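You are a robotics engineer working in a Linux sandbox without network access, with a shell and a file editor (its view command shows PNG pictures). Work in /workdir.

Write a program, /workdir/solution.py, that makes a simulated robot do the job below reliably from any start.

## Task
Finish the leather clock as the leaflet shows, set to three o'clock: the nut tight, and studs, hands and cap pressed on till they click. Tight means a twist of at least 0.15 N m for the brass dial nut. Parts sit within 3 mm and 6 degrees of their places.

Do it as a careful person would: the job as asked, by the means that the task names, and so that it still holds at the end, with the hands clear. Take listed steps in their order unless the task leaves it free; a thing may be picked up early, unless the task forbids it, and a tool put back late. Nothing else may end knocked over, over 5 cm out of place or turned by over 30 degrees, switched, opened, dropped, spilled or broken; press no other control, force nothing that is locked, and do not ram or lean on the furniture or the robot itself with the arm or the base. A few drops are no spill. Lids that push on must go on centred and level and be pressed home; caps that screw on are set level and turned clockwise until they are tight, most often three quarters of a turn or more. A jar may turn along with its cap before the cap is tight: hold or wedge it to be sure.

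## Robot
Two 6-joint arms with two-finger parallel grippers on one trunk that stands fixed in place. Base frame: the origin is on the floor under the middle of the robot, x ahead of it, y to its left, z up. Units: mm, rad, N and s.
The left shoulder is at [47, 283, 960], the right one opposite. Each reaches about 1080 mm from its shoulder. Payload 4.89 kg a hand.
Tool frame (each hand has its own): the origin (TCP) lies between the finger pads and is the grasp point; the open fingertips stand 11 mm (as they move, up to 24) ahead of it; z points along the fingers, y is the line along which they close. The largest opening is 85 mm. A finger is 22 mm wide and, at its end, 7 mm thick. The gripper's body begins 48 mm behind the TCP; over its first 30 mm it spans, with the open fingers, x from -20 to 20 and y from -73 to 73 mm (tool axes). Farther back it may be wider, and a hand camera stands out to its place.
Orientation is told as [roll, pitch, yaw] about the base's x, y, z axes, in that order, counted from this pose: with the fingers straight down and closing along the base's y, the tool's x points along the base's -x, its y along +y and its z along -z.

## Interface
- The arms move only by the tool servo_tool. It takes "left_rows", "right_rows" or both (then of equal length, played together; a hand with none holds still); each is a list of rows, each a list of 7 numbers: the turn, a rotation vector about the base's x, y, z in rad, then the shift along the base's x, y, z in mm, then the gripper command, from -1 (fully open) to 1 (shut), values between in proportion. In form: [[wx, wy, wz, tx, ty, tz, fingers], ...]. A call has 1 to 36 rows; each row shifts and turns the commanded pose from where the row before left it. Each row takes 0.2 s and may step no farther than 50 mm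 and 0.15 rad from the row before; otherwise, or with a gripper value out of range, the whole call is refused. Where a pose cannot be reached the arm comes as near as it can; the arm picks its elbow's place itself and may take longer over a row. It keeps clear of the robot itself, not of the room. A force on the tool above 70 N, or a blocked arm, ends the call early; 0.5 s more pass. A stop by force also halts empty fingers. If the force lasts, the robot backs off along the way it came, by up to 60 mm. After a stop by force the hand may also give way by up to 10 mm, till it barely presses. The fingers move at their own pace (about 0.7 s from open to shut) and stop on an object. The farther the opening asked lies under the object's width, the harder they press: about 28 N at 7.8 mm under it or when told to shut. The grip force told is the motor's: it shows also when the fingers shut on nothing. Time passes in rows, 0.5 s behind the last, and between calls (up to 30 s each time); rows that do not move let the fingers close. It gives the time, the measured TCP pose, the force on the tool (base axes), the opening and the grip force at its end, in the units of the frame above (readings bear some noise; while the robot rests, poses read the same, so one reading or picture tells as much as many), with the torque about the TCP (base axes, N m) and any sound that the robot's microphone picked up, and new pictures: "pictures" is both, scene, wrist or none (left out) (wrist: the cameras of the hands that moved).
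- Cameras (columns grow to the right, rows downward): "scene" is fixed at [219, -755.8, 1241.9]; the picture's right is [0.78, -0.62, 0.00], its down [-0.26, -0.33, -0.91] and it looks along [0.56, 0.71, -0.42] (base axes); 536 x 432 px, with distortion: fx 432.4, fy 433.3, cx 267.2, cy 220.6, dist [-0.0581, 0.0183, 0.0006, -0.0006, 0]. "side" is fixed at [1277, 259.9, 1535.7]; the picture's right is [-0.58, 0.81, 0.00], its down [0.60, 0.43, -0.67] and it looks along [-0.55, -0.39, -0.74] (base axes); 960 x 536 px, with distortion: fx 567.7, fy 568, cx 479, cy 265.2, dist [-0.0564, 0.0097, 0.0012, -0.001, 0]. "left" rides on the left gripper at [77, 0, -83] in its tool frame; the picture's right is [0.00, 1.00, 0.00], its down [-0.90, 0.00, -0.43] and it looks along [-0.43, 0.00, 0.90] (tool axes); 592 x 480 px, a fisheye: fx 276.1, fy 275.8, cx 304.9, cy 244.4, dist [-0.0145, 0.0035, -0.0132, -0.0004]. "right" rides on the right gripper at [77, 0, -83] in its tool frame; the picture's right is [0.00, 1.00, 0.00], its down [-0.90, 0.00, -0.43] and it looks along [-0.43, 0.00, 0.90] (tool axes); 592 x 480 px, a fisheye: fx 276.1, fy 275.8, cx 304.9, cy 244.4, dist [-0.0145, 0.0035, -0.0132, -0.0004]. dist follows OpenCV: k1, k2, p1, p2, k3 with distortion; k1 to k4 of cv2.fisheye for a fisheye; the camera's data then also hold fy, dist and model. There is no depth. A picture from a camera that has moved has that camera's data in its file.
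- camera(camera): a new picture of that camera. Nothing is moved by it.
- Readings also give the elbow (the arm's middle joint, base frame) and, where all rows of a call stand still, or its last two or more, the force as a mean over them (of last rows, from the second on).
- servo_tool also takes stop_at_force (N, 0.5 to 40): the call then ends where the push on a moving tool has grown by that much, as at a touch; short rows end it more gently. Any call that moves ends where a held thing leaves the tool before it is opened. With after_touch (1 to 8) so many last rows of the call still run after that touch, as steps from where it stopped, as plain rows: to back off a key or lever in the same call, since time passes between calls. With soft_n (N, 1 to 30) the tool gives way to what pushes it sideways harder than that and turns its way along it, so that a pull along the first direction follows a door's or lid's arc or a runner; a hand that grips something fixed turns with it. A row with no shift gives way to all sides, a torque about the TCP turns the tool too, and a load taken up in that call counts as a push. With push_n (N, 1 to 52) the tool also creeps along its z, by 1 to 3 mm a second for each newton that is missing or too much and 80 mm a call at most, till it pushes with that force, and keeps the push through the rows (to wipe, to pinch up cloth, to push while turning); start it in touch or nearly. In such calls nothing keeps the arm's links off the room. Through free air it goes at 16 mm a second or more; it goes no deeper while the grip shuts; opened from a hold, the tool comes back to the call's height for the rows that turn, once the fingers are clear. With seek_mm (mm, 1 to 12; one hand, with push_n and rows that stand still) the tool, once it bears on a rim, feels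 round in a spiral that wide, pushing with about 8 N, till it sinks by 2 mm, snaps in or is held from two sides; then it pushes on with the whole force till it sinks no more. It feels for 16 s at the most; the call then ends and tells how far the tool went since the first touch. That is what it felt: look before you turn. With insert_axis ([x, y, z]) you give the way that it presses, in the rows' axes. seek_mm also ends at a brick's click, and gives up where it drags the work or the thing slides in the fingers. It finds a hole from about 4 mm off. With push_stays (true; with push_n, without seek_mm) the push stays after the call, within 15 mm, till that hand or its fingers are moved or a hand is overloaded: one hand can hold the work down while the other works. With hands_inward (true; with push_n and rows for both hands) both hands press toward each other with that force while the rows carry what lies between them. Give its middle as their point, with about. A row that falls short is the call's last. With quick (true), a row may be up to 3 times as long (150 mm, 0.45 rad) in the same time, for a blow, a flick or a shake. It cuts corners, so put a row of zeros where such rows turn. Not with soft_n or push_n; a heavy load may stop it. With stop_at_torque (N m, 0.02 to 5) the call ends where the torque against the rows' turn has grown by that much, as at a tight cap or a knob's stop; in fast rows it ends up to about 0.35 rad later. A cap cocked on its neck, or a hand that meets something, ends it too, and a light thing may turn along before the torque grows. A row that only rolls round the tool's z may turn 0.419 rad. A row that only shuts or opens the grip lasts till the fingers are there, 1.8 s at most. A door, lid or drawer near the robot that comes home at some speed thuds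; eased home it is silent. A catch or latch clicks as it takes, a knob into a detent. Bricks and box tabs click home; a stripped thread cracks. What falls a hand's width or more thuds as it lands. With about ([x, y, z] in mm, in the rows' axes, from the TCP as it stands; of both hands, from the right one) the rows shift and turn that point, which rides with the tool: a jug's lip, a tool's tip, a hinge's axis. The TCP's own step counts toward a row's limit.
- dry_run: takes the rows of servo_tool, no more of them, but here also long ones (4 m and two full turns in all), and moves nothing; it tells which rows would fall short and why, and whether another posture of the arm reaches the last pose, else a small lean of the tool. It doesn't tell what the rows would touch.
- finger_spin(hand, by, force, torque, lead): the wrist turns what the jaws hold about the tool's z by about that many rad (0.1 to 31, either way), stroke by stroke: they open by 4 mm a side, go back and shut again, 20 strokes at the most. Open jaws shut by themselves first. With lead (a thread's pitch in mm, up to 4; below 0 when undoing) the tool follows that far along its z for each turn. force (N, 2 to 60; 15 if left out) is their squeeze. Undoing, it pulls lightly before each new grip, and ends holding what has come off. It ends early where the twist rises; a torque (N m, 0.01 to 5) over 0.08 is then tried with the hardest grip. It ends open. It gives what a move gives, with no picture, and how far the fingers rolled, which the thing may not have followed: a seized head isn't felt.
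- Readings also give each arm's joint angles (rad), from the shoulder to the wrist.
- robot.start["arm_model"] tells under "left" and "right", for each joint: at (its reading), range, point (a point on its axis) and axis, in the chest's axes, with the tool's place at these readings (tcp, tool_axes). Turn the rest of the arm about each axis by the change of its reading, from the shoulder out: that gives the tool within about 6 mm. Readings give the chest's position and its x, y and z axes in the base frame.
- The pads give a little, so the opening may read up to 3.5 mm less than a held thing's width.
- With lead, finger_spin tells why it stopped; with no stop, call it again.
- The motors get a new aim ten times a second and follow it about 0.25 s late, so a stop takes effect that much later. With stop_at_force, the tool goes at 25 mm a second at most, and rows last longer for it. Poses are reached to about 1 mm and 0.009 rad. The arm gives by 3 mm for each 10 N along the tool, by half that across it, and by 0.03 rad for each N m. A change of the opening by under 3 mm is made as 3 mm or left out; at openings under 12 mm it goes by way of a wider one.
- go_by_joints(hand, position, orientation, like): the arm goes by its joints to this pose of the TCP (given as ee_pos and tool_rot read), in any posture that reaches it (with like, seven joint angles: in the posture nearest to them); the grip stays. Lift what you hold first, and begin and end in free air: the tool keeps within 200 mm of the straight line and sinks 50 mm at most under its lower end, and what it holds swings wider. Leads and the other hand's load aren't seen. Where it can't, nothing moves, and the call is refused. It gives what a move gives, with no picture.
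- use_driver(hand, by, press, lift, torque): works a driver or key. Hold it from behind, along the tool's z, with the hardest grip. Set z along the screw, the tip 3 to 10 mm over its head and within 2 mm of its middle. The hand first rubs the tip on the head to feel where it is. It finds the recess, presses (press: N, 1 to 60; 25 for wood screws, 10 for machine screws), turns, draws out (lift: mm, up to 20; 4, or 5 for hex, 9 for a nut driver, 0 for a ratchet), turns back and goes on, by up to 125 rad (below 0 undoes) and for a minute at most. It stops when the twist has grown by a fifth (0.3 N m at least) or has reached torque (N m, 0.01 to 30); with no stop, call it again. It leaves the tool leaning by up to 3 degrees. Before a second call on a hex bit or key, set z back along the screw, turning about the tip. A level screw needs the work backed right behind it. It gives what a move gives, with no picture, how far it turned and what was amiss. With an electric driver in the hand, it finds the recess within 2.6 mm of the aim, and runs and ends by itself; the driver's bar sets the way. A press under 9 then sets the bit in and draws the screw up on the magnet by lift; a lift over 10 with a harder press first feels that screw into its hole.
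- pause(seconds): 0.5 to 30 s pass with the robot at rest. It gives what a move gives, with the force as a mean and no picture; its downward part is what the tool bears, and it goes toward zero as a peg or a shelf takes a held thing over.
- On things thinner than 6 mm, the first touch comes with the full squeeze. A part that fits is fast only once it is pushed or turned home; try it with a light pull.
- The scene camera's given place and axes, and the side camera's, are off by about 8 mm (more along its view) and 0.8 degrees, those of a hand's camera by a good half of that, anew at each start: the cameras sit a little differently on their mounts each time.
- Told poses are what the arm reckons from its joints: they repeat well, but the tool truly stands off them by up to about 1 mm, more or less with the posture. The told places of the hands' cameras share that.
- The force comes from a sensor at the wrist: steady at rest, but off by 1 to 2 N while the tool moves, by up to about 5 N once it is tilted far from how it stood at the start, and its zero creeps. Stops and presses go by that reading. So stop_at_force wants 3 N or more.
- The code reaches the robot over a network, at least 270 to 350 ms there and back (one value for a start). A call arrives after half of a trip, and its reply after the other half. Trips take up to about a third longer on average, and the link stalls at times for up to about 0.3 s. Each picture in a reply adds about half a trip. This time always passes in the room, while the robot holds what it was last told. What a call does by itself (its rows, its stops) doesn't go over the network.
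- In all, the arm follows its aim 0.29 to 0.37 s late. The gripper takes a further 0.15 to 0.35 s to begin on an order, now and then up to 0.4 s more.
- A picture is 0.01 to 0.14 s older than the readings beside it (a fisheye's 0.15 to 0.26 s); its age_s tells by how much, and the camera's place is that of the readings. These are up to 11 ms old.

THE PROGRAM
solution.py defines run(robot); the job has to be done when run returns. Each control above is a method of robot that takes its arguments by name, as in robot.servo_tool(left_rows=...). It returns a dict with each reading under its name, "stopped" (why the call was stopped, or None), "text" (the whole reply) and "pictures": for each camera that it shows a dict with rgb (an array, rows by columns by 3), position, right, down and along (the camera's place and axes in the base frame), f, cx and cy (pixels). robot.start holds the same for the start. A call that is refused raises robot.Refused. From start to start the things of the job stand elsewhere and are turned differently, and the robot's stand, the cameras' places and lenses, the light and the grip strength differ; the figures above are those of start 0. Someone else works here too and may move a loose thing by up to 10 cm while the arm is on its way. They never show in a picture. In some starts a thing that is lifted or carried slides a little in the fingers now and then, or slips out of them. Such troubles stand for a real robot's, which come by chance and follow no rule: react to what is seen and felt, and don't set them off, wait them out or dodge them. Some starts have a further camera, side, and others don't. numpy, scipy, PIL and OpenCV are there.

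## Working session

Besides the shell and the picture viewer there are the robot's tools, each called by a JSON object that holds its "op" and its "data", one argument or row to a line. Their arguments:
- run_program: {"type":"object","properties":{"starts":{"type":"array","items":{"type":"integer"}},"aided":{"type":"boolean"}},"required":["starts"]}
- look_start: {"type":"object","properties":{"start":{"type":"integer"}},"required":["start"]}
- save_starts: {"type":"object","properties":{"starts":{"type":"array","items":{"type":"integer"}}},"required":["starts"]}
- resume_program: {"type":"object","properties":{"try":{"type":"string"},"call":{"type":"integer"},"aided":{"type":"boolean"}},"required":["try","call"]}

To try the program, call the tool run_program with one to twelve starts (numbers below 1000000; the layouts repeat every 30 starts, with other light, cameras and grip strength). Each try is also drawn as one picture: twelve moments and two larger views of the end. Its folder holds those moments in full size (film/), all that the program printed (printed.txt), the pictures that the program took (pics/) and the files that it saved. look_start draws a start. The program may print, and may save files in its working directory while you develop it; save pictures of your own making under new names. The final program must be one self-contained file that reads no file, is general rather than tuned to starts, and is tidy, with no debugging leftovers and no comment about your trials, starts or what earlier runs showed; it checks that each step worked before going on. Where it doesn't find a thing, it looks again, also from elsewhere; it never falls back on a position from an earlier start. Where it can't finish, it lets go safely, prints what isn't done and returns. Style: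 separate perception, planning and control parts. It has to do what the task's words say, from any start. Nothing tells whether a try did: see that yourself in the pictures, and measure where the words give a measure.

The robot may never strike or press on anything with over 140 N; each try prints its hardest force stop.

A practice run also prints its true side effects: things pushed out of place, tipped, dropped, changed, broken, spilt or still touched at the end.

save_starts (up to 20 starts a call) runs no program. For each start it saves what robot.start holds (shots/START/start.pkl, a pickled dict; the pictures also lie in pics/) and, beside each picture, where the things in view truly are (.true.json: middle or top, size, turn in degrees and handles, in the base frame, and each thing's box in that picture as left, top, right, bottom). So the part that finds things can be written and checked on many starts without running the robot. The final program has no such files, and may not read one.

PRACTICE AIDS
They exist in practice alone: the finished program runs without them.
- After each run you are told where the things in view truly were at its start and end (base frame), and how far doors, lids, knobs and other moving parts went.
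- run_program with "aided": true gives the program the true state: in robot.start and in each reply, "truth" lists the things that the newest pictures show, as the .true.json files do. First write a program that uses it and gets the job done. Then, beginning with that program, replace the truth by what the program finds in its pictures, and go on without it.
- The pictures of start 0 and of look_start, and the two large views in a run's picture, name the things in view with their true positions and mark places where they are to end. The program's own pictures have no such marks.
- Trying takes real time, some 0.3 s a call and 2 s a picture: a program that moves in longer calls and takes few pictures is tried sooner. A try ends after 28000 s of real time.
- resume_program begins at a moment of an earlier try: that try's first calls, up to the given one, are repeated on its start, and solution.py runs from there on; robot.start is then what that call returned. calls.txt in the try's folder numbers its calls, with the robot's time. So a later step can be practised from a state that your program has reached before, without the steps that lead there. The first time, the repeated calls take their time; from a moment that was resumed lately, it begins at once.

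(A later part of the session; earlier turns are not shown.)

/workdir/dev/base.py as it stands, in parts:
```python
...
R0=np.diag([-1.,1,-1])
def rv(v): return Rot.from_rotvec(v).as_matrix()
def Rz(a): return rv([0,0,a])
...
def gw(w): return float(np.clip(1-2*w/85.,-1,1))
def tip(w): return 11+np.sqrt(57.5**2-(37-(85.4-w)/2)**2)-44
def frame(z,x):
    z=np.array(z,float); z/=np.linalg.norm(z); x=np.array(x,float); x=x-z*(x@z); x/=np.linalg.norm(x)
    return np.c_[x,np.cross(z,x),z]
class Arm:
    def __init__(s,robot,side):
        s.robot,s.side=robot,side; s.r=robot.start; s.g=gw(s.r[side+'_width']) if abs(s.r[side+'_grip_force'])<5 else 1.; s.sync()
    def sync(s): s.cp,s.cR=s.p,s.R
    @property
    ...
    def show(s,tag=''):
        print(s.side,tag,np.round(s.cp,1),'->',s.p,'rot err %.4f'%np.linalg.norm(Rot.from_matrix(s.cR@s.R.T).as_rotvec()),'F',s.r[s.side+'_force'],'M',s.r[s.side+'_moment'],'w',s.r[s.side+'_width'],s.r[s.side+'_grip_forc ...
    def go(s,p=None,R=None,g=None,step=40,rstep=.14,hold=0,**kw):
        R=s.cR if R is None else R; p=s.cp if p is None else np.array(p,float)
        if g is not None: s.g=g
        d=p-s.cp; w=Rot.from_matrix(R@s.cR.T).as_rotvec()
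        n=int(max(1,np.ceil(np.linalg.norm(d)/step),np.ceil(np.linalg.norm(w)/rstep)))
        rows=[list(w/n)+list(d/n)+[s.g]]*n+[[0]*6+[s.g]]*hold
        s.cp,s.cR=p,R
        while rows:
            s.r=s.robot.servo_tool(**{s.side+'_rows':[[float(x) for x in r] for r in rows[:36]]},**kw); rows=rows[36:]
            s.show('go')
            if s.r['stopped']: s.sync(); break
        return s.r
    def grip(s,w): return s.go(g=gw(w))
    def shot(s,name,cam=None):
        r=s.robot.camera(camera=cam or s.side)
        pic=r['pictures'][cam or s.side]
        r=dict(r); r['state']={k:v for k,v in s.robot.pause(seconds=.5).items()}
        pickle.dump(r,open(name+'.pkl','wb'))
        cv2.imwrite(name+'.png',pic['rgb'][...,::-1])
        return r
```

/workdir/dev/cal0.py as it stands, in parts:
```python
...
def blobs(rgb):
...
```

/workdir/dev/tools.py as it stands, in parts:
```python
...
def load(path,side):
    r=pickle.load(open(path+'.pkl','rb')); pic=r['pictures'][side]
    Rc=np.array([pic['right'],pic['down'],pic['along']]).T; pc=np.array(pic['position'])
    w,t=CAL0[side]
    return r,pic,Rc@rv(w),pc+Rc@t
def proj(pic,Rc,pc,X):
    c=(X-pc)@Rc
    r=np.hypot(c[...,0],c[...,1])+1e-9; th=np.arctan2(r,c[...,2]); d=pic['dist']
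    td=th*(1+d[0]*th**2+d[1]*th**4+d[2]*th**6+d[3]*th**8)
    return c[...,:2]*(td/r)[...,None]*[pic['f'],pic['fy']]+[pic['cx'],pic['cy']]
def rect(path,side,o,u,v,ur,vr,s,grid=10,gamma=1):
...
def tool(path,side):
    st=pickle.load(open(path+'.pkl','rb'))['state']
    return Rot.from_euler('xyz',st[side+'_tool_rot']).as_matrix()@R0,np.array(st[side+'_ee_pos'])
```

```bash
cd /workdir; cut -c1-110 runs/006_start0/printed.txt | head -48; python3 - <<'E'
import sys; sys.path.insert(0,'dev')
from tools import *
d='runs/006_start0/'
ims=[]
for n,hold,see in [('pyr','right','left'),('round','right','left'),('hour','right','left'),('turq','left','right'),('nut','left','right'),('ros','left','right')]:
  for k in (0,1):
    R,p=tool(d+f'{n}_{k}',hold)
    ims.append(rect(d+f'{n}_{k}',see,p,R[:,k],R[:,2],(-20,20),(5,45),11,grid=5,gamma=.6))
cv2.imwrite('v/a.png',np.vstack([np.hstack(ims[k*4:k*4+4]) for k in range(3)]))
E
```

```text
right go [ 750. -459.  850.] -> [ 750.8 -459.1  850.3] rot err 0.0038 F [0.0, 0.5, 0.0] M [-0.09, -0.01, -0.01
right go [ 750.  -459.   781.4] -> [ 750.1 -458.8  781.7] rot err 0.0052 F [0.6, 0.2, 0.5] M [-0.04, 0.09, 0.0
right go [ 750.  -459.   781.4] -> [ 750.1 -458.8  781.8] rot err 0.0043 F [0.3, 0.3, 0.8] M [-0.06, 0.03, 0.0
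right go [ 750. -459.  850.] -> [ 750.3 -458.4  850.3] rot err 0.0052 F [0.7, -0.1, -1.1] M [0.0, 0.1, 0.0] w 
right go [600. -60. 950.] -> [600.8 -59.3 950.5] rot err 0.0045 F [0.3, -0.4, 0.0] M [0.04, 0.03, -0.02] w 18.
left go [600.   34.3 836.5] -> [600.8  33.9 836.2] rot err 0.0006 F [-1.4, 5.0, 6.7] M [0.75, -0.02, 0.18] w 8
left go [600.  -25.7 836.5] -> [600.  -26.  836.2] rot err 0.0018 F [-1.0, 5.0, 6.8] M [0.74, 0.0, 0.11] w 85.
right go [600. -60. 950.] -> [600.8 -59.3 950.4] rot err 0.0045 F [0.4, 0.0, 0.3] M [0.0, 0.03, -0.03] w 18.0 
right go [600. -60. 950.] -> [600.6 -59.3 950.4] rot err 0.0029 F [0.2, -0.2, -0.6] M [0.02, 0.02, -0.02] w 18
left go [600.  174.3 886.5] -> [600.3 173.5 886.5] rot err 0.0023 F [-1.6, 4.9, 6.7] M [0.76, -0.03, 0.2] w 85
right go [ 750. -459.  850.] -> [ 750.2 -459.2  849.8] rot err 0.0052 F [0.6, 0.2, -0.1] M [-0.04, 0.07, -0.02
right go [ 750.  -459.   781.7] -> [ 750.5 -459.   782. ] rot err 0.0026 F [0.4, 0.5, 0.4] M [-0.07, 0.03, 0.0
right go [ 750.  -459.   781.7] -> [ 750.5 -459.   782. ] rot err 0.0026 F [0.3, 0.4, 0.5] M [-0.06, 0.04, 0.0
right go [ 750. -459.  850.] -> [ 749.8 -458.6  850.2] rot err 0.0026 F [0.3, 0.1, 0.1] M [-0.02, 0.04, -0.01]
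right go [ 600. -300.  950.] -> [ 600.2 -299.4  950.2] rot err 0.0057 F [0.4, 0.2, -0.3] M [-0.01, 0.05, 0.0] 
right go [ 639. -250.  850.] -> [ 638.9 -250.   850.1] rot err 0.0020 F [0.7, 0.2, 0.1] M [-0.04, 0.08, 0.0] w
right go [ 639.  -250.   773.5] -> [ 639.8 -249.5  773.7] rot err 0.0045 F [0.1, 0.2, 0.7] M [-0.04, 0.0, -0.0
right go [ 639.  -250.   773.5] -> [ 639.7 -249.5  773.7] rot err 0.0045 F [0.2, 0.1, 0.6] M [-0.05, 0.01, -0.
right go [ 639. -250.  850.] -> [ 639.3 -249.3  849.7] rot err 0.0028 F [0.2, -0.1, -0.5] M [-0.01, 0.02, -0.0
right go [600. -60. 950.] -> [600.7 -59.5 950.4] rot err 0.0076 F [0.3, -0.3, -0.5] M [0.03, 0.03, -0.01] w 20
left go [600.   34.3 836.5] -> [600.8  33.5 836.1] rot err 0.0054 F [-1.1, 5.3, 6.8] M [0.73, -0.01, 0.14] w 8
left go [600.  -25.7 836.5] -> [600.3 -26.7 835.9] rot err 0.0044 F [-1.5, 4.9, 7.7] M [0.87, -0.02, 0.18] w 8
right go [600. -60. 950.] -> [600.7 -59.7 950.1] rot err 0.0076 F [0.3, -0.5, -0.3] M [0.05, 0.03, 0.0] w 20.1
right go [600. -60. 950.] -> [600.7 -59.6 949.9] rot err 0.0077 F [0.3, 0.2, -0.3] M [-0.03, 0.02, -0.02] w 20
left go [600.  174.3 886.5] -> [599.9 173.6 886.2] rot err 0.0038 F [-0.9, 4.9, 6.6] M [0.75, -0.01, 0.1] w 85
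right go [ 639. -250.  850.] -> [ 639.1 -249.3  850.5] rot err 0.0041 F [-0.1, 0.5, -0.1] M [-0.08, -0.01, -0.
right go [ 639.  -250.   773.8] -> [ 639.8 -249.1  774.5] rot err 0.0050 F [-0.1, 0.3, 0.3] M [-0.05, -0.03, -
right go [ 639.  -250.   773.8] -> [ 639.8 -249.1  774.4] rot err 0.0050 F [-0.1, 0.1, 0.5] M [-0.04, -0.03, 0
right go [ 639. -250.  850.] -> [ 639.2 -249.   850. ] rot err 0.0050 F [0.5, 0.6, 0.1] M [-0.08, 0.07, -0.02]
right go [ 600. -300.  950.] -> [ 600.6 -299.7  949.4] rot err 0.0028 F [0.4, 0.7, -0.2] M [-0.11, 0.05, -0.02
right go [ 929.2 -236.6  850. ] -> [ 930.1 -236.4  849.4] rot err 0.0039 F [0.1, 0.0, -0.1] M [-0.01, -0.02, -
right go [ 929.2 -236.6  771.5] -> [ 930.3 -236.5  771.4] rot err 0.0038 F [0.0, 0.1, 0.0] M [-0.03, 0.0, -0.0
right go [ 929.2 -236.6  771.5] -> [ 930.3 -236.5  771.6] rot err 0.0038 F [-0.2, 0.1, 0.3] M [-0.02, -0.03, -
right go [ 929.2 -236.6  850. ] -> [ 929.7 -236.   850.1] rot err 0.0038 F [0.1, 0.1, -0.4] M [-0.02, 0.0, 0.0
right go [600. -60. 950.] -> [600.6 -59.7 950.6] rot err 0.0050 F [-0.1, 0.0, 0.0] M [-0.01, -0.02, -0.01] w 1
left go [600.   34.3 836.5] -> [600.5  33.1 836.2] rot err 0.0051 F [-0.9, 4.8, 7.3] M [0.82, 0.0, 0.11] w 85.
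left go [600.  -25.7 836.5] -> [600.  -26.9 836. ] rot err 0.0046 F [-1.5, 5.5, 7.1] M [0.79, 0.0, 0.2] w 85.3
right go [600. -60. 950.] -> [600.8 -59.6 950.4] rot err 0.0054 F [0.0, 0.2, 0.0] M [-0.03, -0.02, -0.03] w 17
right go [600. -60. 950.] -> [601.  -59.4 950.6] rot err 0.0062 F [0.0, 0.5, -0.3] M [-0.07, -0.01, -0.01] w 1
left go [600.  174.3 886.5] -> [599.9 173.4 886.5] rot err 0.0025 F [-1.0, 4.3, 6.6] M [0.75, 0.0, 0.13] w 85.
right go [ 929.2 -236.6  850. ] -> [ 930.9 -236.   849.8] rot err 0.0030 F [-0.3, 0.3, 0.3] M [-0.04, -0.05, -
right go [ 929.2 -236.6  771.8] -> [ 930.8 -235.9  772.3] rot err 0.0030 F [0.4, 0.3, 0.2] M [-0.02, 0.04, -0.
right go [ 929.2 -236.6  771.8] -> [ 930.8 -235.9  772.5] rot err 0.0030 F [0.0, 0.2, -0.2] M [-0.01, 0.0, 0.0
right go [ 929.2 -236.6  850. ] -> [ 931.1 -235.7  850.7] rot err 0.0036 F [-0.2, 0.5, -0.7] M [-0.07, -0.04, 
right go [ 600. -300.  950.] -> [ 600.8 -298.1  950. ] rot err 0.0049 F [0.1, 0.6, -0.2] M [-0.09, 0.04, -0.03
left go [600. 300. 950.] -> [600.8 298.6 949.3] rot err 0.0035 F [0.7, -0.2, -0.1] M [0.04, 0.08, 0.0] w 85.3 
left go [653. 173. 850.] -> [653.9 172.3 848.7] rot err 0.0058 F [0.6, -0.5, -0.2] M [0.05, 0.09, 0.02] w 36.0
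left go [653.  173.  781.3] -> [653.8 172.5 780.2] rot err 0.0045 F [0.3, 0.3, 0.0] M [-0.05, 0.05, 0.0] w 36.
```

View /workdir/v/a.png

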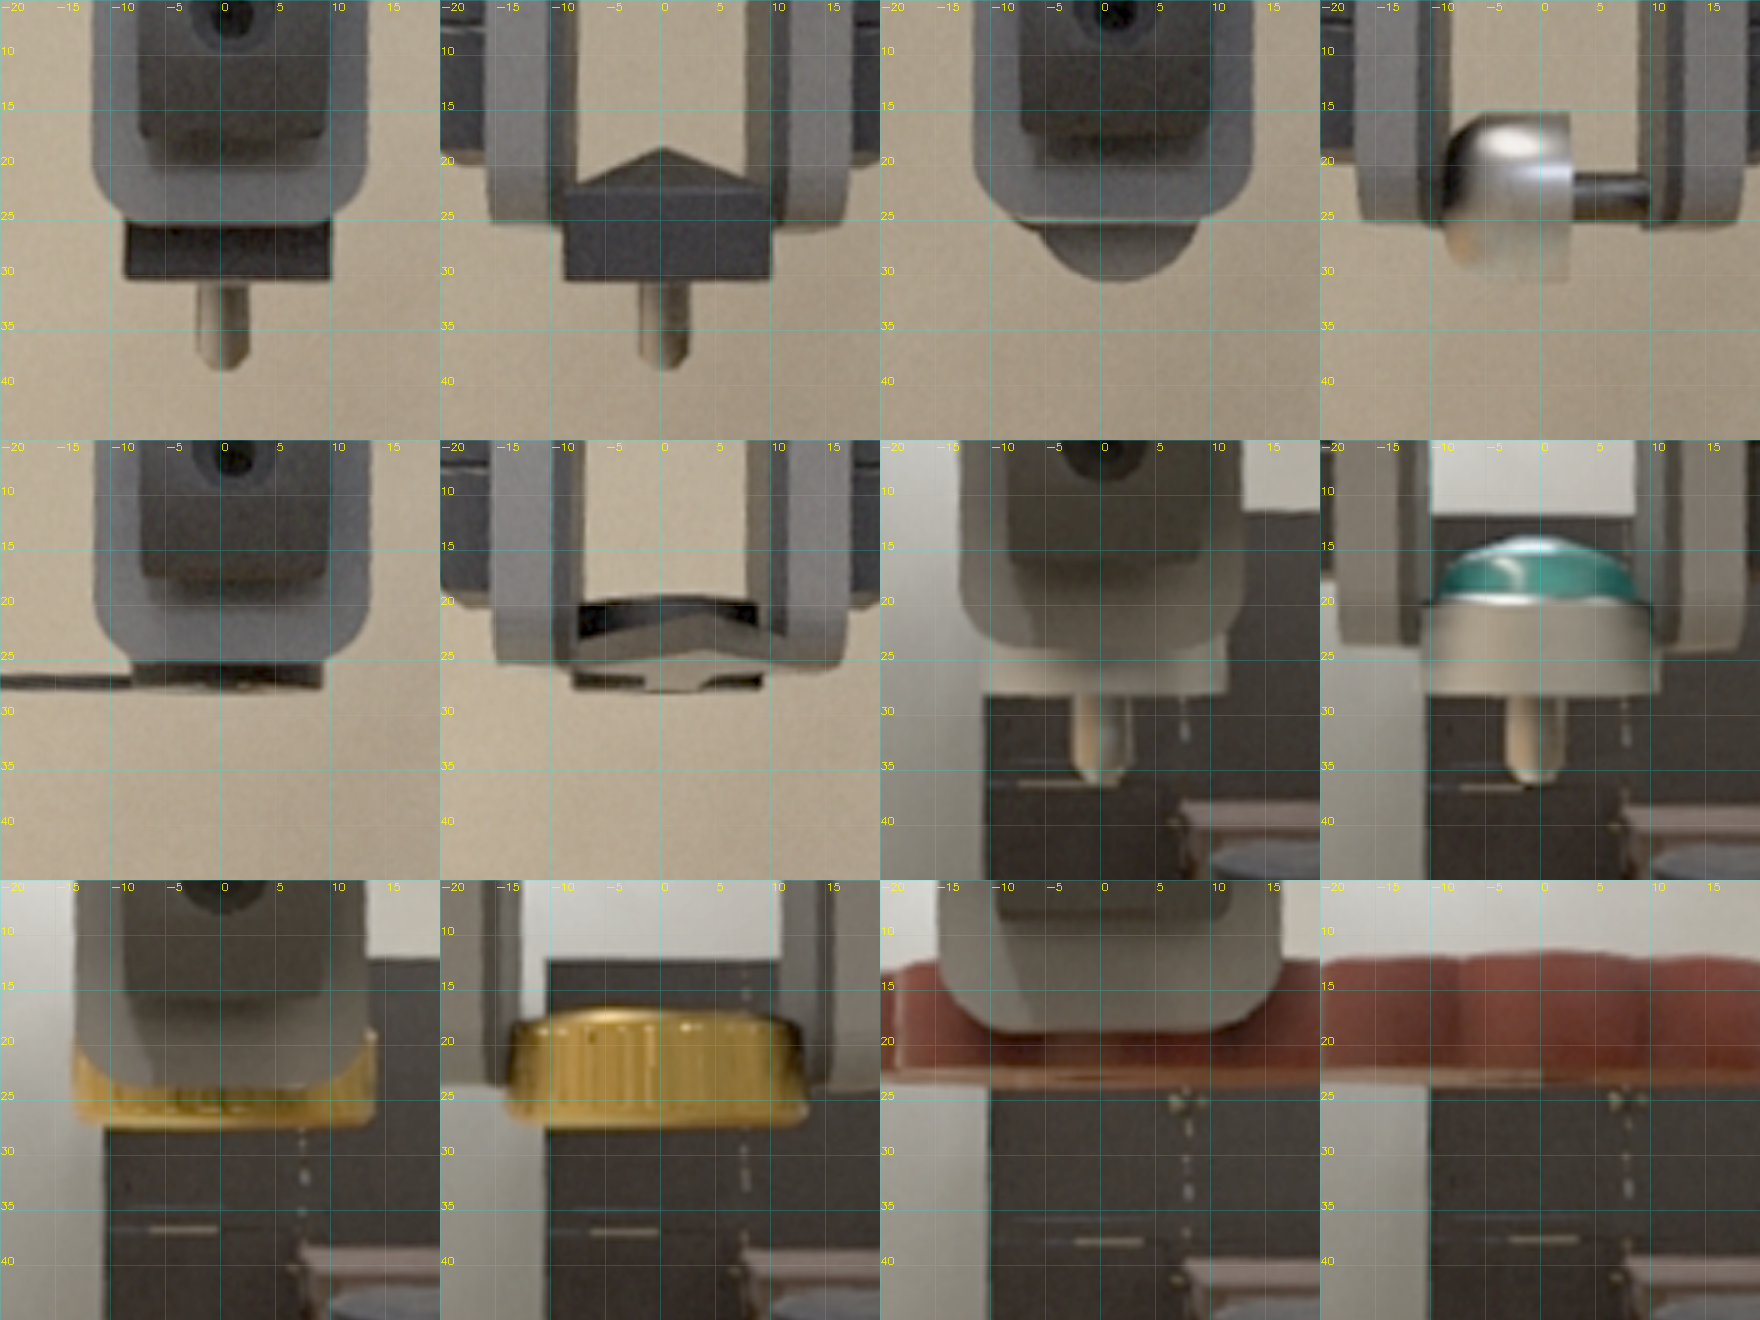

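```bash
cd /workdir; python3 - <<'E'
import re
s=open('dev/base.py').read()
s=s.replace("""            if s.r['stopped']: s.sync(); break
""","""            if s.r['stopped']: s.sync(); break
        if not kw and np.linalg.norm(np.array(s.r[s.side+'_force'])-s.f0)<2: s.cp=s.cp+.4*(s.p-s.cp)
""").replace("s.sync()\n    def sync","s.sync(); s.f0=np.zeros(3)\n    def sync").replace("'stopped','arm_model'","'stopped','arm_model','left j','right j'")
s+='''    def fine(s,p,tol=.3):
        p=np.array(p,float)
        for i in range(5):
            e=p-s.p
            if np.linalg.norm(e[:2])<tol: break
            s.go(s.cp+e*[1,1,0],hold=1)
'''
open('dev/base.py','w').write(s)
E
cat > dev/e5.py <<'E'
def run(robot):
    R=Arm(robot,'right'); L=Arm(robot,'left')
    c=np.array([790.2,-97.5,773.5])
    k=0
    for dx,dy,z in [(-130,-130,900),(-130,130,900),(60,-130,900),(50,60,900),(0,0,850),(0,0,1050),(-60,0,950)]:
        R.go([790+dx,-97+dy,z],R0,hold=2); R.shot(f'wide{k}'); k+=1
    # shaft from the side
    Rm=frame([0,1,-.75],[0,-1,-1])
    cam=c+[0,-70,45]
    R.go([700,-200,950],R0)
    R.go(cam-Rm@[77,0,-83]+[0,0,80],Rm,gw(85)); R.go(cam-Rm@[77,0,-83],hold=2); R.shot('shaft'); R.go(R.cp+[0,0,100])
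    def pick(A,p,yaw,w0,z,w):
        Rm=Rz(np.radians(yaw))@R0
        A.go([*p,860],Rm,gw(w0)); A.go([*p,z+tip(w)],step=15,hold=1); A.fine([*p,0]); A.grip(0); A.go([*p,860])
    pick(R,[750,-459],17,32,754,18)
    h=c+[0,-85.6,0]
    R.go([h[0],h[1],860],R0)
    z0=773.5+10+24.4
    R.go([h[0],h[1],z0+3],hold=1); R.fine([*h]); R.shot('above')
    print('descend')
    for i in range(20):
        R.go(R.cp+[0,0,-1],hold=2,pictures='none')
        if 'click' in R.r['text'] or R.r['right_force'][2]>30: print(R.r['text'])
        if R.r['right_force'][2]>30: break
    R.shot('in'); R.grip(32); R.go(R.cp+[0,0,60]); R.shot('after')
E
cat dev/base.py dev/e5.py > solution.py
```

```text
(no output)
```

{"op": "run_program", "data": {
  "starts": [0],
  "aided": true
}}

```text
start 0: the program ran to its end; ended at 103 s after 66 calls; force stops 0; side effects: none; picture: runs/007_start0/film.png
truly, at the start (base frame, mm): leather clock dial middle [801.0, -98.0, 778.0], turned -90.0 degrees; leather rosette middle [692.0, 244.0, 748.0], turned 179.0 degrees; turquoise stud middle [653.0, 173.0, 755.0], turned 97.0 degrees; round silver stud middle [791.0, 99.0, 752.0], turned 110.0 degrees; round silver stud middle [639.0, -250.0, 752.0], turned 169.0 degrees; black pyramid stud middle [828.0, -242.0, 753.0], turned -85.0 degrees; round silver stud middle [812.0, 46.0, 752.0], turned -149.0 degrees; round silver stud middle [950.0, -449.0, 752.0], turned 46.0 degrees; black pyramid stud middle [653.0, 97.0, 754.0], turned -60.0 degrees; round silver stud middle [810.0, -450.0, 752.0], turned 92.0 degrees; round silver stud middle [984.0, 82.0, 743.0], turned -67.0 degrees; black pyramid stud middle [750.0, -459.0, 754.0], turned 17.0 degrees; round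 silver stud middle [872.0, 246.0, 752.0], turned 72.0 degrees; round silver stud middle [903.0, -450.0, 752.0], turned -159.0 degrees; brass dial nut middle [781.0, 261.0, 748.0], turned 125.0 degrees; short hour hand middle [937.0, -258.0, 748.0], turned -70.0 degrees
truly, at the end (base frame, mm): leather clock dial middle [801.0, -97.0, 778.0], turned -90.0 degrees; leather rosette middle [692.0, 244.0, 748.0], turned 179.0 degrees; turquoise stud middle [653.0, 173.0, 755.0], turned 97.0 degrees; round silver stud middle [791.0, 99.0, 752.0], turned 110.0 degrees; round silver stud middle [639.0, -250.0, 752.0], turned 169.0 degrees; black pyramid stud middle [828.0, -242.0, 753.0], turned -85.0 degrees; round silver stud middle [812.0, 46.0, 752.0], turned -149.0 degrees; round silver stud middle [950.0, -449.0, 752.0], turned 46.0 degrees; black pyramid stud middle [653.0, 97.0, 754.0], turned -60.0 degrees; round silver stud middle [810.0, -450.0, 752.0], turned 92.0 degrees; round silver stud middle [984.0, 82.0, 743.0], turned -67.0 degrees; black pyramid stud middle [794.0, -184.0, 783.0], turned 0.0 degrees; round silver stud middle [873.0, 246.0, 752.0], turned 72.0 degrees; round silver stud middle [903.0, -450.0, 752.0], turned -159.0 degrees; brass dial nut middle [781.0, 261.0, 748.0], turned 125.0 degrees; short hour hand middle [937.0, -258.0, 748.0], turned -70.0 degrees
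] rot err 0.0054 F [0.0, 0.0, 3.0] M [-0.04, 0.01, -0.01] w 18.0 27.5 None t 71.2 {}
right go [ 790.2 -183.1  804.9] -> [ 790.2 -183.2  807.3] rot err 0.0071 F [-0.5, -0.1, 5.2] M [-0.03, -0.01, -0.01] w 18.0 27.6 None t 72.8 {}
right go [ 790.2 -183.1  803.9] -> [ 790.4 -183.2  807.3] rot err 0.0071 F [-0.7, -0.2, 6.8] M [-0.04, 0.01, -0.01] w 18.0 27.8 None t 74.4 {}
right go [ 790.2 -183.1  802.9] -> [ 790.6 -183.1  807.3] rot err 0.0071 F [-1.1, -0.1, 8.6] M [-0.05, 0.01, 0.0] w 18.0 28.1 None t 76.0 {}
right go [ 790.2 -183.1  801.9] -> [ 791.  -183.1  807.1] rot err 0.0071 F [-1.5, -0.1, 10.7] M [-0.07, 0.02, -0.01] w 18.0 28.1 None t 77.7 {}
right go [ 790.2 -183.1  800.9] -> [ 791.1 -183.2  807.1] rot err 0.0114 F [-0.9, 0.6, 12.1] M [0.02, -0.05, 0.0] w 18.0 27.6 None t 79.3 {}
right go [ 790.2 -183.1  799.9] -> [ 791.1 -183.3  807.1] rot err 0.0120 F [0.1, 0.0, 13.3] M [-0.04, -0.05, 0.0] w 18.0 27.7 None t 80.9 {}
right go [ 790.2 -183.1  798.9] -> [ 791.  -183.3  807. ] rot err 0.0122 F [-0.5, -0.1, 15.9] M [-0.04, -0.07, 0.0] w 18.0 27.8 None t 82.5 {}
right go [ 790.2 -183.1  797.9] -> [ 791.2 -183.2  807. ] rot err 0.0110 F [-0.6, -0.2, 17.5] M [-0.05, -0.05, 0.0] w 18.0 27.5 None t 84.2 {}
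right go [ 790.2 -183.1  796.9] -> [ 791.3 -183.2  807. ] rot err 0.0092 F [-0.5, -0.6, 20.0] M [0.0, 0.01, 0.0] w 18.0 27.4 None t 85.8 {}
right go [ 790.2 -183.1  795.9] -> [ 791.5 -183.   806.9] rot err 0.0110 F [-1.1, -0.1, 21.7] M [-0.06, -0.01, 0.0] w 18.0 28.4 None t 87.5 {}
right go [ 790.2 -183.1  794.9] -> [ 791.9 -182.8  806.2] rot err 0.0110 F [-0.8, -0.1, 21.9] M [-0.05, -0.04, 0.0] w 18.0 27.8 None t 89.1 {}
right go [ 790.2 -183.1  793.9] -> [ 792.3 -182.7  805.8] rot err 0.0110 F [-1.0, -0.3, 23.3] M [-0.04, -0.03, 0.0] w 18.0 28.0 None t 90.7 {}
right go [ 790.2 -183.1  792.9] -> [ 792.4 -183.   805.2] rot err 0.0123 F [-0.5, 0.8, 24.5] M [-0.02, -0.06, 0.0] w 18.0 27.8 None t 92.4 {}
right go [ 790.2 -183.1  791.9] -> [ 792.3 -183.   805.1] rot err 0.0140 F [0.5, 0.2, 25.0] M [-0.06, -0.1, 0.0] w 18.0 27.8 None t 94.0 {}
right go [ 790.2 -183.1  790.9] -> [ 792.7 -183.1  804.2] rot err 0.0133 F [-0.5, 0.7, 25.5] M [0.0, -0.08, 0.01] w 18.0 27.2 None t 95.6 {}
right go [ 790.2 -183.1  790.9] -> [ 792.6 -183.   804.5] rot err 0.0160 F [-0.1, 0.3, 0.9] M [-0.06, -0.04, 0.02] w 32.0 0.2 None t 100.0 {}
right go [ 791.2 -183.1  856.3] -> [ 790.6 -183.4  850.4] rot err 0.0045 F [0.1, 0.1, -0.2] M [-0.01, 0.0, -0.03] w 32.0 0.1 None t 101.4 {}
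```

```bash
cd /workdir; cut -c1-140 runs/007_start0/printed.txt | sed -n 11,28p; python3 - <<'E'
import sys; sys.path.insert(0,'dev')
from tools import *
d='runs/007_start0/'
ims=[cv2.resize(cv2.imread(d+n+'.png')[170:370,200:400],None,fx=3,fy=3,interpolation=cv2.INTER_CUBIC) for n in ('above','in','after')]
a=rect(d+'shaft','right',[790.3,-97.4,773.5],[1,0,0],[0,0,-1],(-15,15),(-45,5),12,grid=5)
cv2.imwrite('v/a.png',np.hstack(ims[:2]+[a]))
E
```

```text
right go [790.1 -54.5 930.3] -> [789.8 -54.2 930.5] rot err 0.0043 F [-0.4, 0.6, -1.5] M [0.23, -0.01, -0.08] w 85.3 0.1 None t 40.9 {}
right go [ 750. -459.  860.] -> [ 750.4 -459.5  860.4] rot err 0.0083 F [0.6, 0.5, 0.0] M [-0.09, 0.08, -0.01] w 31.6 0.1 None t 44.1 {}
right go [ 750.  -459.   778.4] -> [ 750.7 -459.   778.5] rot err 0.0031 F [0.6, 0.3, 0.5] M [-0.04, 0.08, 0.01] w 31.6 0.1 None t 46.5 {}
right go [ 749.6 -459.   778.4] -> [ 749.5 -459.2  778.4] rot err 0.0047 F [0.9, 0.3, 0.0] M [-0.07, 0.13, -0.01] w 31.6 0.0 None t 48.0 {}
right go [ 750.  -458.9  778.4] -> [ 749.5 -459.2  778.3] rot err 0.0047 F [0.6, 0.4, 0.0] M [-0.07, 0.09, -0.01] w 31.6 0.1 None t 49.4 {}
right go [ 750.3 -458.8  778.4] -> [ 751.  -458.8  778.4] rot err 0.0031 F [0.1, 0.0, 0.2] M [-0.02, 0.0, -0.01] w 31.6 0.0 None t 50.8 {}
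right go [ 749.6 -459.   778.4] -> [ 749.6 -459.1  778.4] rot err 0.0047 F [0.2, 0.2, 0.3] M [-0.03, 0.03, 0.0] w 31.6 0.1 None t 52.2 {}
right go [ 750.  -458.9  778.4] -> [ 749.6 -459.1  778.4] rot err 0.0047 F [-0.1, 0.3, 0.2] M [-0.05, -0.03, -0.01] w 31.6 0.0 None t 53.7 {
right go [ 749.8 -459.   778.4] -> [ 749.6 -459.   778.5] rot err 0.0031 F [-0.2, 0.5, 0.7] M [-0.05, -0.02, 0.0] w 18.0 27.9 None t 55.5 {}
right go [ 750. -459.  860.] -> [ 750.5 -458.6  859.6] rot err 0.0047 F [0.4, 0.2, -0.4] M [-0.03, 0.05, -0.01] w 18.0 28.2 None t 57.1 {}
right go [ 790.2 -183.1  860. ] -> [ 790.2 -182.5  860.2] rot err 0.0054 F [0.2, -0.2, -0.3] M [0.02, 0.01, -0.01] w 18.0 27.6 None t 59.7 {
right go [ 790.2 -183.1  810.9] -> [ 790.2 -183.2  810.9] rot err 0.0054 F [0.2, 0.1, 0.2] M [-0.02, 0.01, 0.01] w 18.0 27.7 None t 61.3 {}
descend
right go [ 790.2 -183.1  809.9] -> [ 790.1 -183.2  809.9] rot err 0.0054 F [0.1, 0.3, 0.4] M [-0.05, -0.01, 0.01] w 18.0 27.4 None t 64.8 {}
right go [ 790.2 -183.1  808.9] -> [ 790.2 -183.   808.6] rot err 0.0054 F [0.1, 0.1, 0.2] M [-0.04, 0.01, 0.01] w 18.0 27.8 None t 66.4 {}
right go [ 790.2 -183.1  807.9] -> [ 790.1 -183.2  807.7] rot err 0.0054 F [0.1, 0.1, 0.3] M [-0.03, 0.0, 0.01] w 18.0 27.8 None t 68.0 {}
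right go [ 790.2 -183.1  806.9] -> [ 790.1 -183.2  807.4] rot err 0.0054 F [-0.3, 0.2, 1.9] M [-0.05, -0.04, 0.0] w 18.0 27.8 None t 69.6 {}
right go [ 790.2 -183.1  805.9] -> [ 790.1 -183.2  807.4] rot err 0.0054 F [0.0, 0.0, 3.0] M [-0.04, 0.01, -0.01] w 18.0 27.5 None t 71.2 {}
```

View /workdir/v/a.png

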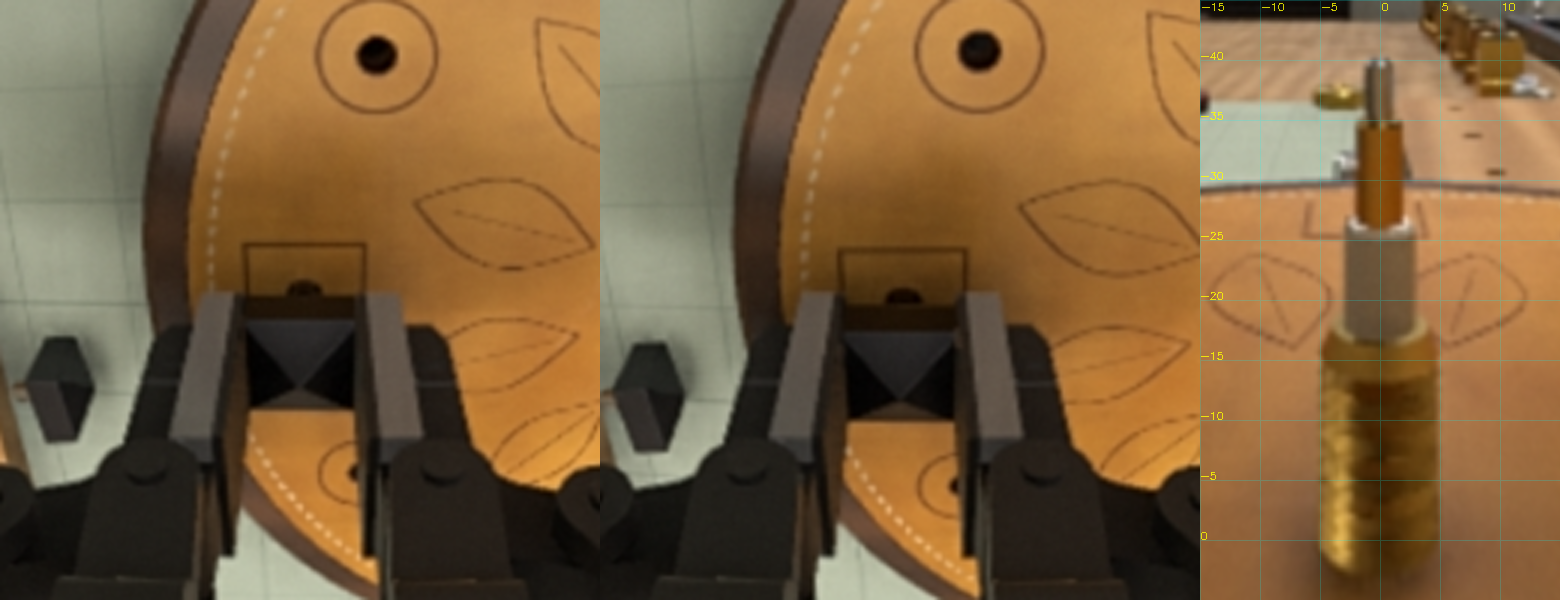

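```bash
cd /workdir; cat > dev/cal1.py <<'E'
exec(open('dev/cal0.py').read().split("for side in")[0])
for side in ('right',):
    obs=[]
    fs=[f'runs/004_start0/cal_{side}_{k}.pkl' for k in range(15)]+[f'runs/007_start0/wide{k}.pkl' for k in range(7)]+['runs/003_start0/dial_a.pkl','runs/003_start0/dial_b.pkl']
    for f in fs:
        r=pickle.load(open(f,'rb')); pic=r['pictures'][side]
        Rc=np.array([pic['right'],pic['down'],pic['along']]).T; pc=np.array(pic['position'])
        if 'state' in r:
            r=r['state'];Rt=Rot.from_euler('xyz',r[side+'_tool_rot']).as_matrix()@R0; pt=np.array(r[side+'_ee_pos'])
            print(np.round(Rt.T@(pc-pt),2),np.round(Rt.T@Rc[:,2],4),np.round(Rt.T@Rc[:,0],4),np.round(pc-pt,2))
        obs.append((pic,Rc,pc,blobs(pic['rgb'])))
    def holes(x): a=x[9]+np.arange(12)*np.pi/6; return np.c_[x[6]+x[10]*np.cos(a),x[7]+x[10]*np.sin(a),np.full(12,x[8])]
    x=np.r_[np.zeros(6),790,-98,774,0,86,0,0,0,0]
    for it,(gate,intr) in enumerate([(12,0),(6,0),(3,0),(3,1)]):
        M=[]
        for pic,Rc,pc,b in obs:
            uv=proj(pic,Rc@rv(x[:3]),pc+Rc@x[3:6],holes(x))
            D=np.linalg.norm(uv[:,None]-b[None,:,:2],axis=2); j=D.argmin(1); ok=D.min(1)<gate
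            M.append((np.nonzero(ok)[0],b[j[ok],:2]))
        def res(x): return np.concatenate([(proj(pic,Rc@rv(x[:3]),pc+Rc@x[3:6],holes(x)[i],x[11:] if intr else None)-u).ravel() for (pic,Rc,pc,b),(i,u) in zip(obs,M)])
        s=least_squares(res,x,loss='soft_l1'); x=s.x
        print(side,len(s.fun)//2,'rms',s.fun.std().round(3),np.round(np.degrees(x[:3]),2),np.round(x[3:9],2),np.degrees(x[9]).round(2),x[10].round(2),x[11:].round(4))
        if it==2:
          for (pic,Rc,pc,b),(i,u) in list(zip(obs,M))[15:]:
            def r2(y): 
                z=x.copy(); z[6:10]+=y
                return (proj(pic,Rc@rv(x[:3]),pc+Rc@x[3:6],holes(z)[i])-u).ravel()
            s2=least_squares(r2,np.zeros(4)); print('   ',len(i),s2.x[:3].round(2),np.degrees(s2.x[3]).round(2),s2.fun.std().round(2))
E
python3 dev/cal1.py; python3 - <<'E'
import sys; sys.path.insert(0,'dev')
from tools import *
import glob
for f in sorted(glob.glob('runs/006_start0/*.pkl')):
    r=pickle.load(open(f,'rb')); side=list(r['pictures'])[0]; pic=r['pictures'][side]
    Rt,pt=tool(f[:-4],side); pc=pic['position']
    print(f[-14:],side,np.round(Rt.T@(pc-pt),2),np.round(Rt.T@pic['along'],4),np.round(Rt.T@pic['right'],4))
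E
```

```text
[ 75.9  -0.6 -83.2] [-4.320e-01  2.000e-04  9.019e-01] [-4.e-04  1.e+00 -4.e-04] [-75.9  -0.6  83.2]
[ 76.4  -0.9 -83. ] [-4.313e-01  1.000e-04  9.022e-01] [-4.e-04  1.e+00 -3.e-04] [-76.4  -0.9  83. ]
[ 76.1  -0.5 -82.7] [-4.316e-01 -1.000e-04  9.020e-01] [-3.e-04  1.e+00 -1.e-04] [-76.1  -0.5  82.7]
[ 76.5  -0.8 -83.1] [-4.317e-01  5.000e-04  9.020e-01] [-1.e-04  1.e+00 -5.e-04] [-76.5  -0.8  83.1]
[ 76.1  -0.6 -82.9] [-4.316e-01  4.000e-04  9.021e-01] [-3.e-04  1.e+00 -5.e-04] [-76.1  -0.6  82.9]
[ 76.   -0.5 -83.2] [-4.315e-01  2.000e-04  9.021e-01] [-3.e-04  1.e+00 -4.e-04] [-76.   -0.5  83.2]
[ 76.3  -0.8 -83. ] [-4.317e-01  3.000e-04  9.020e-01] [-3.e-04  1.e+00 -4.e-04] [-76.3  -0.8  83. ]
right 267 rms 0.783 [-0.39 -0.    0.07] [  2.46   3.53  -3.49 790.31 -97.4  773.38] 0.17 85.92 [0. 0. 0. 0.]
right 266 rms 0.214 [-0.4   0.01  0.07] [  2.42   3.5   -3.55 790.3  -97.4  773.41] 0.18 85.93 [0. 0. 0. 0.]
right 266 rms 0.214 [-0.4   0.01  0.07] [  2.42   3.5   -3.55 790.3  -97.4  773.41] 0.18 85.93 [0. 0. 0. 0.]
    5 [-0.19 -0.09  0.7 ] 0.01 0.04
    5 [-0.07 -0.33 -0.14] -0.09 0.03
    12 [-0.04 -0.07  0.04] 0.03 0.08
    12 [ 0.08 -0.12 -0.28] 0.01 0.08
    10 [-0.02  0.05  0.1 ] 0.0 0.08
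    8 [-0.11  0.16 -0.05] 0.01 0.05
    12 [-0.18 -0.02  0.21] 0.0 0.04
    12 [0.35 0.16 0.46] 0.02 0.07
    12 [-0.01 -0.03  0.02] 0.0 0.09
right 266 rms 0.212 [-0.41 -0.19  0.06] [  2.35   3.51  -3.83 790.3  -97.39 773.4 ] 0.18 85.91 [ 1.600e-03 -1.006e+00  5.970e-02 -1.000e-03]
rt0/hour_0.pkl left [ 77.01  -0.13 -83.43] [-4.304e-01  7.000e-04  9.026e-01] [-0.001   1.     -0.0011]
rt0/hour_1.pkl left [ 77.01  -0.13 -83.43] [-4.304e-01  4.000e-04  9.026e-01] [-9.e-04  1.e+00 -8.e-04]
0/hour_own.pkl right [ 76.21   0.18 -83.25] [-0.4306  0.0015  0.9025] [ 4.0e-04  1.0e+00 -1.4e-03]
art0/nut_0.pkl right [ 76.59   0.59 -83.37] [-4.298e-01  5.000e-04  9.029e-01] [ 1.1e-03  1.0e+00 -1.0e-04]
art0/nut_1.pkl right [ 76.59   0.49 -83.37] [-4.298e-01  7.000e-04  9.029e-01] [ 1.1e-03  1.0e+00 -3.0e-04]
t0/nut_own.pkl left [ 76.77   0.11 -83.65] [-0.4315 -0.      0.9021] [-3.e-04  1.e+00 -0.e+00]
art0/pyr_0.pkl left [ 77.22  -0.38 -83.11] [-4.303e-01  3.000e-04  9.027e-01] [-1.2e-03  1.0e+00 -9.0e-04]
art0/pyr_1.pkl left [ 77.22  -0.38 -83.11] [-4.303e-01  5.000e-04  9.027e-01] [-0.0011  1.     -0.001 ]
t0/pyr_own.pkl right [ 76.5   -1.43 -83.01] [-4.312e-01  8.000e-04  9.023e-01] [ 1.e-04  1.e+00 -1.e-03]
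art0/ros_0.pkl right [ 76.5    0.59 -83.26] [-4.298e-01  7.000e-04  9.029e-01] [ 1.1e-03  1.0e+00 -4.0e-04]
art0/ros_1.pkl right [ 76.49   0.59 -83.36] [-4.298e-01  7.000e-04  9.029e-01] [ 1.1e-03  1.0e+00 -3.0e-04]
t0/ros_own.pkl left [ 76.6    0.43 -83.6 ] [-4.305e-01 -9.000e-04  9.026e-01] [-6.e-04  1.e+00  7.e-04]
t0/round_0.pkl left [ 77.04  -0.13 -83.23] [-4.304e-01  3.000e-04  9.026e-01] [-1.e-03  1.e+00 -7.e-04]
t0/round_1.pkl left [ 77.06  -0.13 -83.13] [-4.304e-01  4.000e-04  9.026e-01] [-9.e-04  1.e+00 -8.e-04]
/round_own.pkl right [ 76.32  -0.67 -83.31] [-4.303e-01 -6.000e-04  9.026e-01] [-9.e-04  1.e+00  1.e-04]
rt0/turq_0.pkl right [ 76.59   0.59 -83.37] [-4.298e-01  7.000e-04  9.029e-01] [ 1.1e-03  1.0e+00 -4.0e-04]
rt0/turq_1.pkl right [ 76.59   0.59 -83.37] [-4.298e-01  7.000e-04  9.029e-01] [ 1.1e-03  1.0e+00 -3.0e-04]
0/turq_own.pkl left [ 76.87   0.37 -83.65] [-0.4312 -0.      0.9022] [-6.e-04  1.e+00 -3.e-04]
```

```bash
cd /workdir; sed -i "s/^CAL0=.*/CAL0={'right':(np.radians([-0.4,0.01,0.07]),np.array([2.42,3.5,-3.6])),'left':(np.radians([-0.06,0.28,0.38]),np.array([-2.86,1.06,6.6]))}/" dev/tools.py; python3 - <<'E'
import sys; sys.path.insert(0,'dev')
from tools import *
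import glob
O={'left':[],'right':[]}
for s in range(30):
    st=pickle.load(open(f'shots/{s}/start.pkl','rb'))
    for side in O:
        pic=st['pictures'][side]; Rt=Rot.from_euler('xyz',st[side+'_tool_rot']).as_matrix()@R0; pt=np.array(st[side+'_ee_pos'])
        O[side].append(np.r_[Rt.T@(pic['position']-pt),Rt.T@pic['along'],pic['f'],pic['cx'],pic['cy'],pic['rgb'].shape[:2],np.array(st['arm_model'][side]['tcp'])+st['chest position']-pt])
np.set_printoptions(suppress=True,linewidth=200)
for side in O:
    a=np.array(O[side]); print(a.mean(0).round(4),'\n',a.std(0).round(4)); print(a[:6].round(2))
d='runs/007_start0/'
r,pic,Rc,pc=load(d+'above','right')
print(pc,tool(d+'above','right')[1])
ims=[rect(d+'above','right',[790.3,-183.4,z],[0,1,0],[1,0,0],(-20,20),(-20,20),14,grid=5,gamma=.5) for z in (797.9,793.4,773.4)]
cv2.imwrite('v/a.png',np.hstack(ims))
E
```

```text
[ 76.78     0.0057 -83.5334  -0.43    -0.0003   0.9028 276.1    304.9    244.4    480.     592.       0.0833   0.      -0.01  ] 
 [0.2665 0.3565 0.1595 0.0009 0.0011 0.0005 0.     0.     0.     0.     0.     0.1635 0.1438 0.1513]
[[ 76.8    0.3  -83.4   -0.43  -0.     0.9  276.1  304.9  244.4  480.   592.     0.1    0.     0.  ]
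 [ 77.1   -0.2  -83.5   -0.43   0.     0.9  276.1  304.9  244.4  480.   592.     0.    -0.1    0.1 ]
 [ 77.     0.6  -83.7   -0.43   0.     0.9  276.1  304.9  244.4  480.   592.     0.2    0.3   -0.1 ]
 [ 76.5    0.4  -83.5   -0.43   0.     0.9  276.1  304.9  244.4  480.   592.     0.2    0.    -0.1 ]
 [ 77.17  -0.55 -83.55  -0.43  -0.     0.9  276.1  304.9  244.4  480.   592.     0.    -0.1    0.  ]
 [ 76.73  -0.35 -83.45  -0.43  -0.     0.9  276.1  304.9  244.4  480.   592.     0.3    0.     0.1 ]]
[ 76.963   -0.2068 -82.9637  -0.43     0.       0.9028 276.1    304.9    244.4    480.     592.       0.0433   0.0233  -0.0133] 
 [0.812  0.8577 0.1519 0.001  0.0011 0.0005 0.     0.     0.     0.     0.     0.1521 0.1407 0.1628]
[[ 76.3   -0.6  -82.9   -0.43   0.     0.9  276.1  304.9  244.4  480.   592.     0.1    0.    -0.1 ]
 [ 77.55   0.51 -83.14  -0.43   0.     0.9  276.1  304.9  244.4  480.   592.     0.     0.1    0.2 ]
 [ 75.63   0.3  -82.75  -0.43   0.     0.9  276.1  304.9  244.4  480.   592.     0.1    0.1   -0.4 ]
 [ 78.3   -1.2  -82.5   -0.43   0.     0.9  276.1  304.9  244.4  480.   592.     0.2   -0.1    0.  ]
 [ 77.7    0.83 -83.1   -0.43  -0.     0.9  276.1  304.9  244.4  480.   592.     0.3   -0.2    0.  ]
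 [ 77.5   -0.4  -83.    -0.43  -0.     0.9  276.1  304.9  244.4  480.   592.     0.3    0.2    0.1 ]]
[ 715.175856 -181.47364   898.16425 ] [ 790.2 -183.1  810.9]
```

View /workdir/v/a.png

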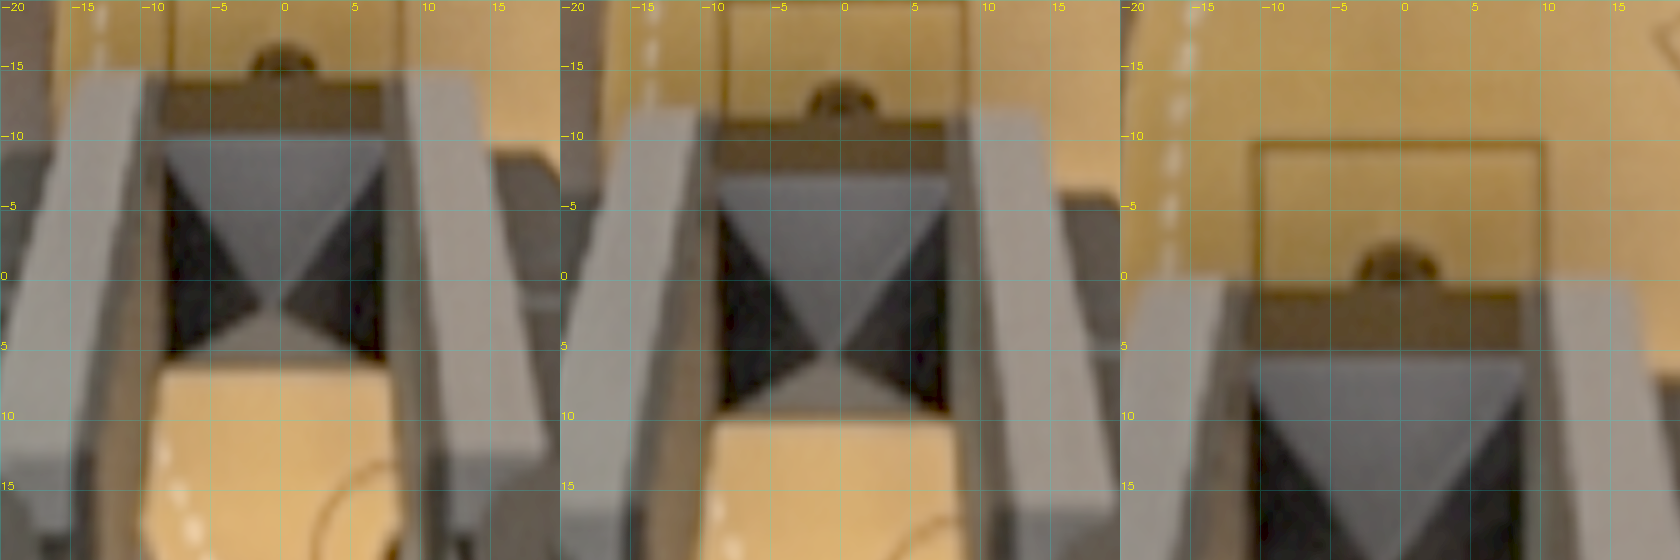

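```bash
cd /workdir; sed -n 34,44p runs/007_start0/calls.txt; cat > dev/e6.py <<'E'
def run(robot):
    R=Arm(robot,'right'); R.g=1.
    R.go(R.cp+[-1.5,.7,0],hold=1); R.fine([788.7,-182.4,0])
    for i in range(24):
        R.go(R.cp+[0,0,-1],hold=2,pictures='none')
        if 'click' in R.r['text'] or R.r['right_force'][2]>24: print(R.r['text'])
        if R.r['right_force'][2]>24: break
    R.shot('in'); R.grip(32); R.go(R.cp+[0,0,60]); R.shot('after')
E
cat dev/base.py dev/e6.py > solution.py
```

```text
34 53.7 s servo_tool
35 55.5 s servo_tool
36 57.1 s servo_tool
37 59.7 s servo_tool
38 61.3 s servo_tool
39 61.7 s camera
40 63.2 s pause
41 64.8 s servo_tool
42 66.4 s servo_tool
43 68.0 s servo_tool
44 69.6 s servo_tool
```

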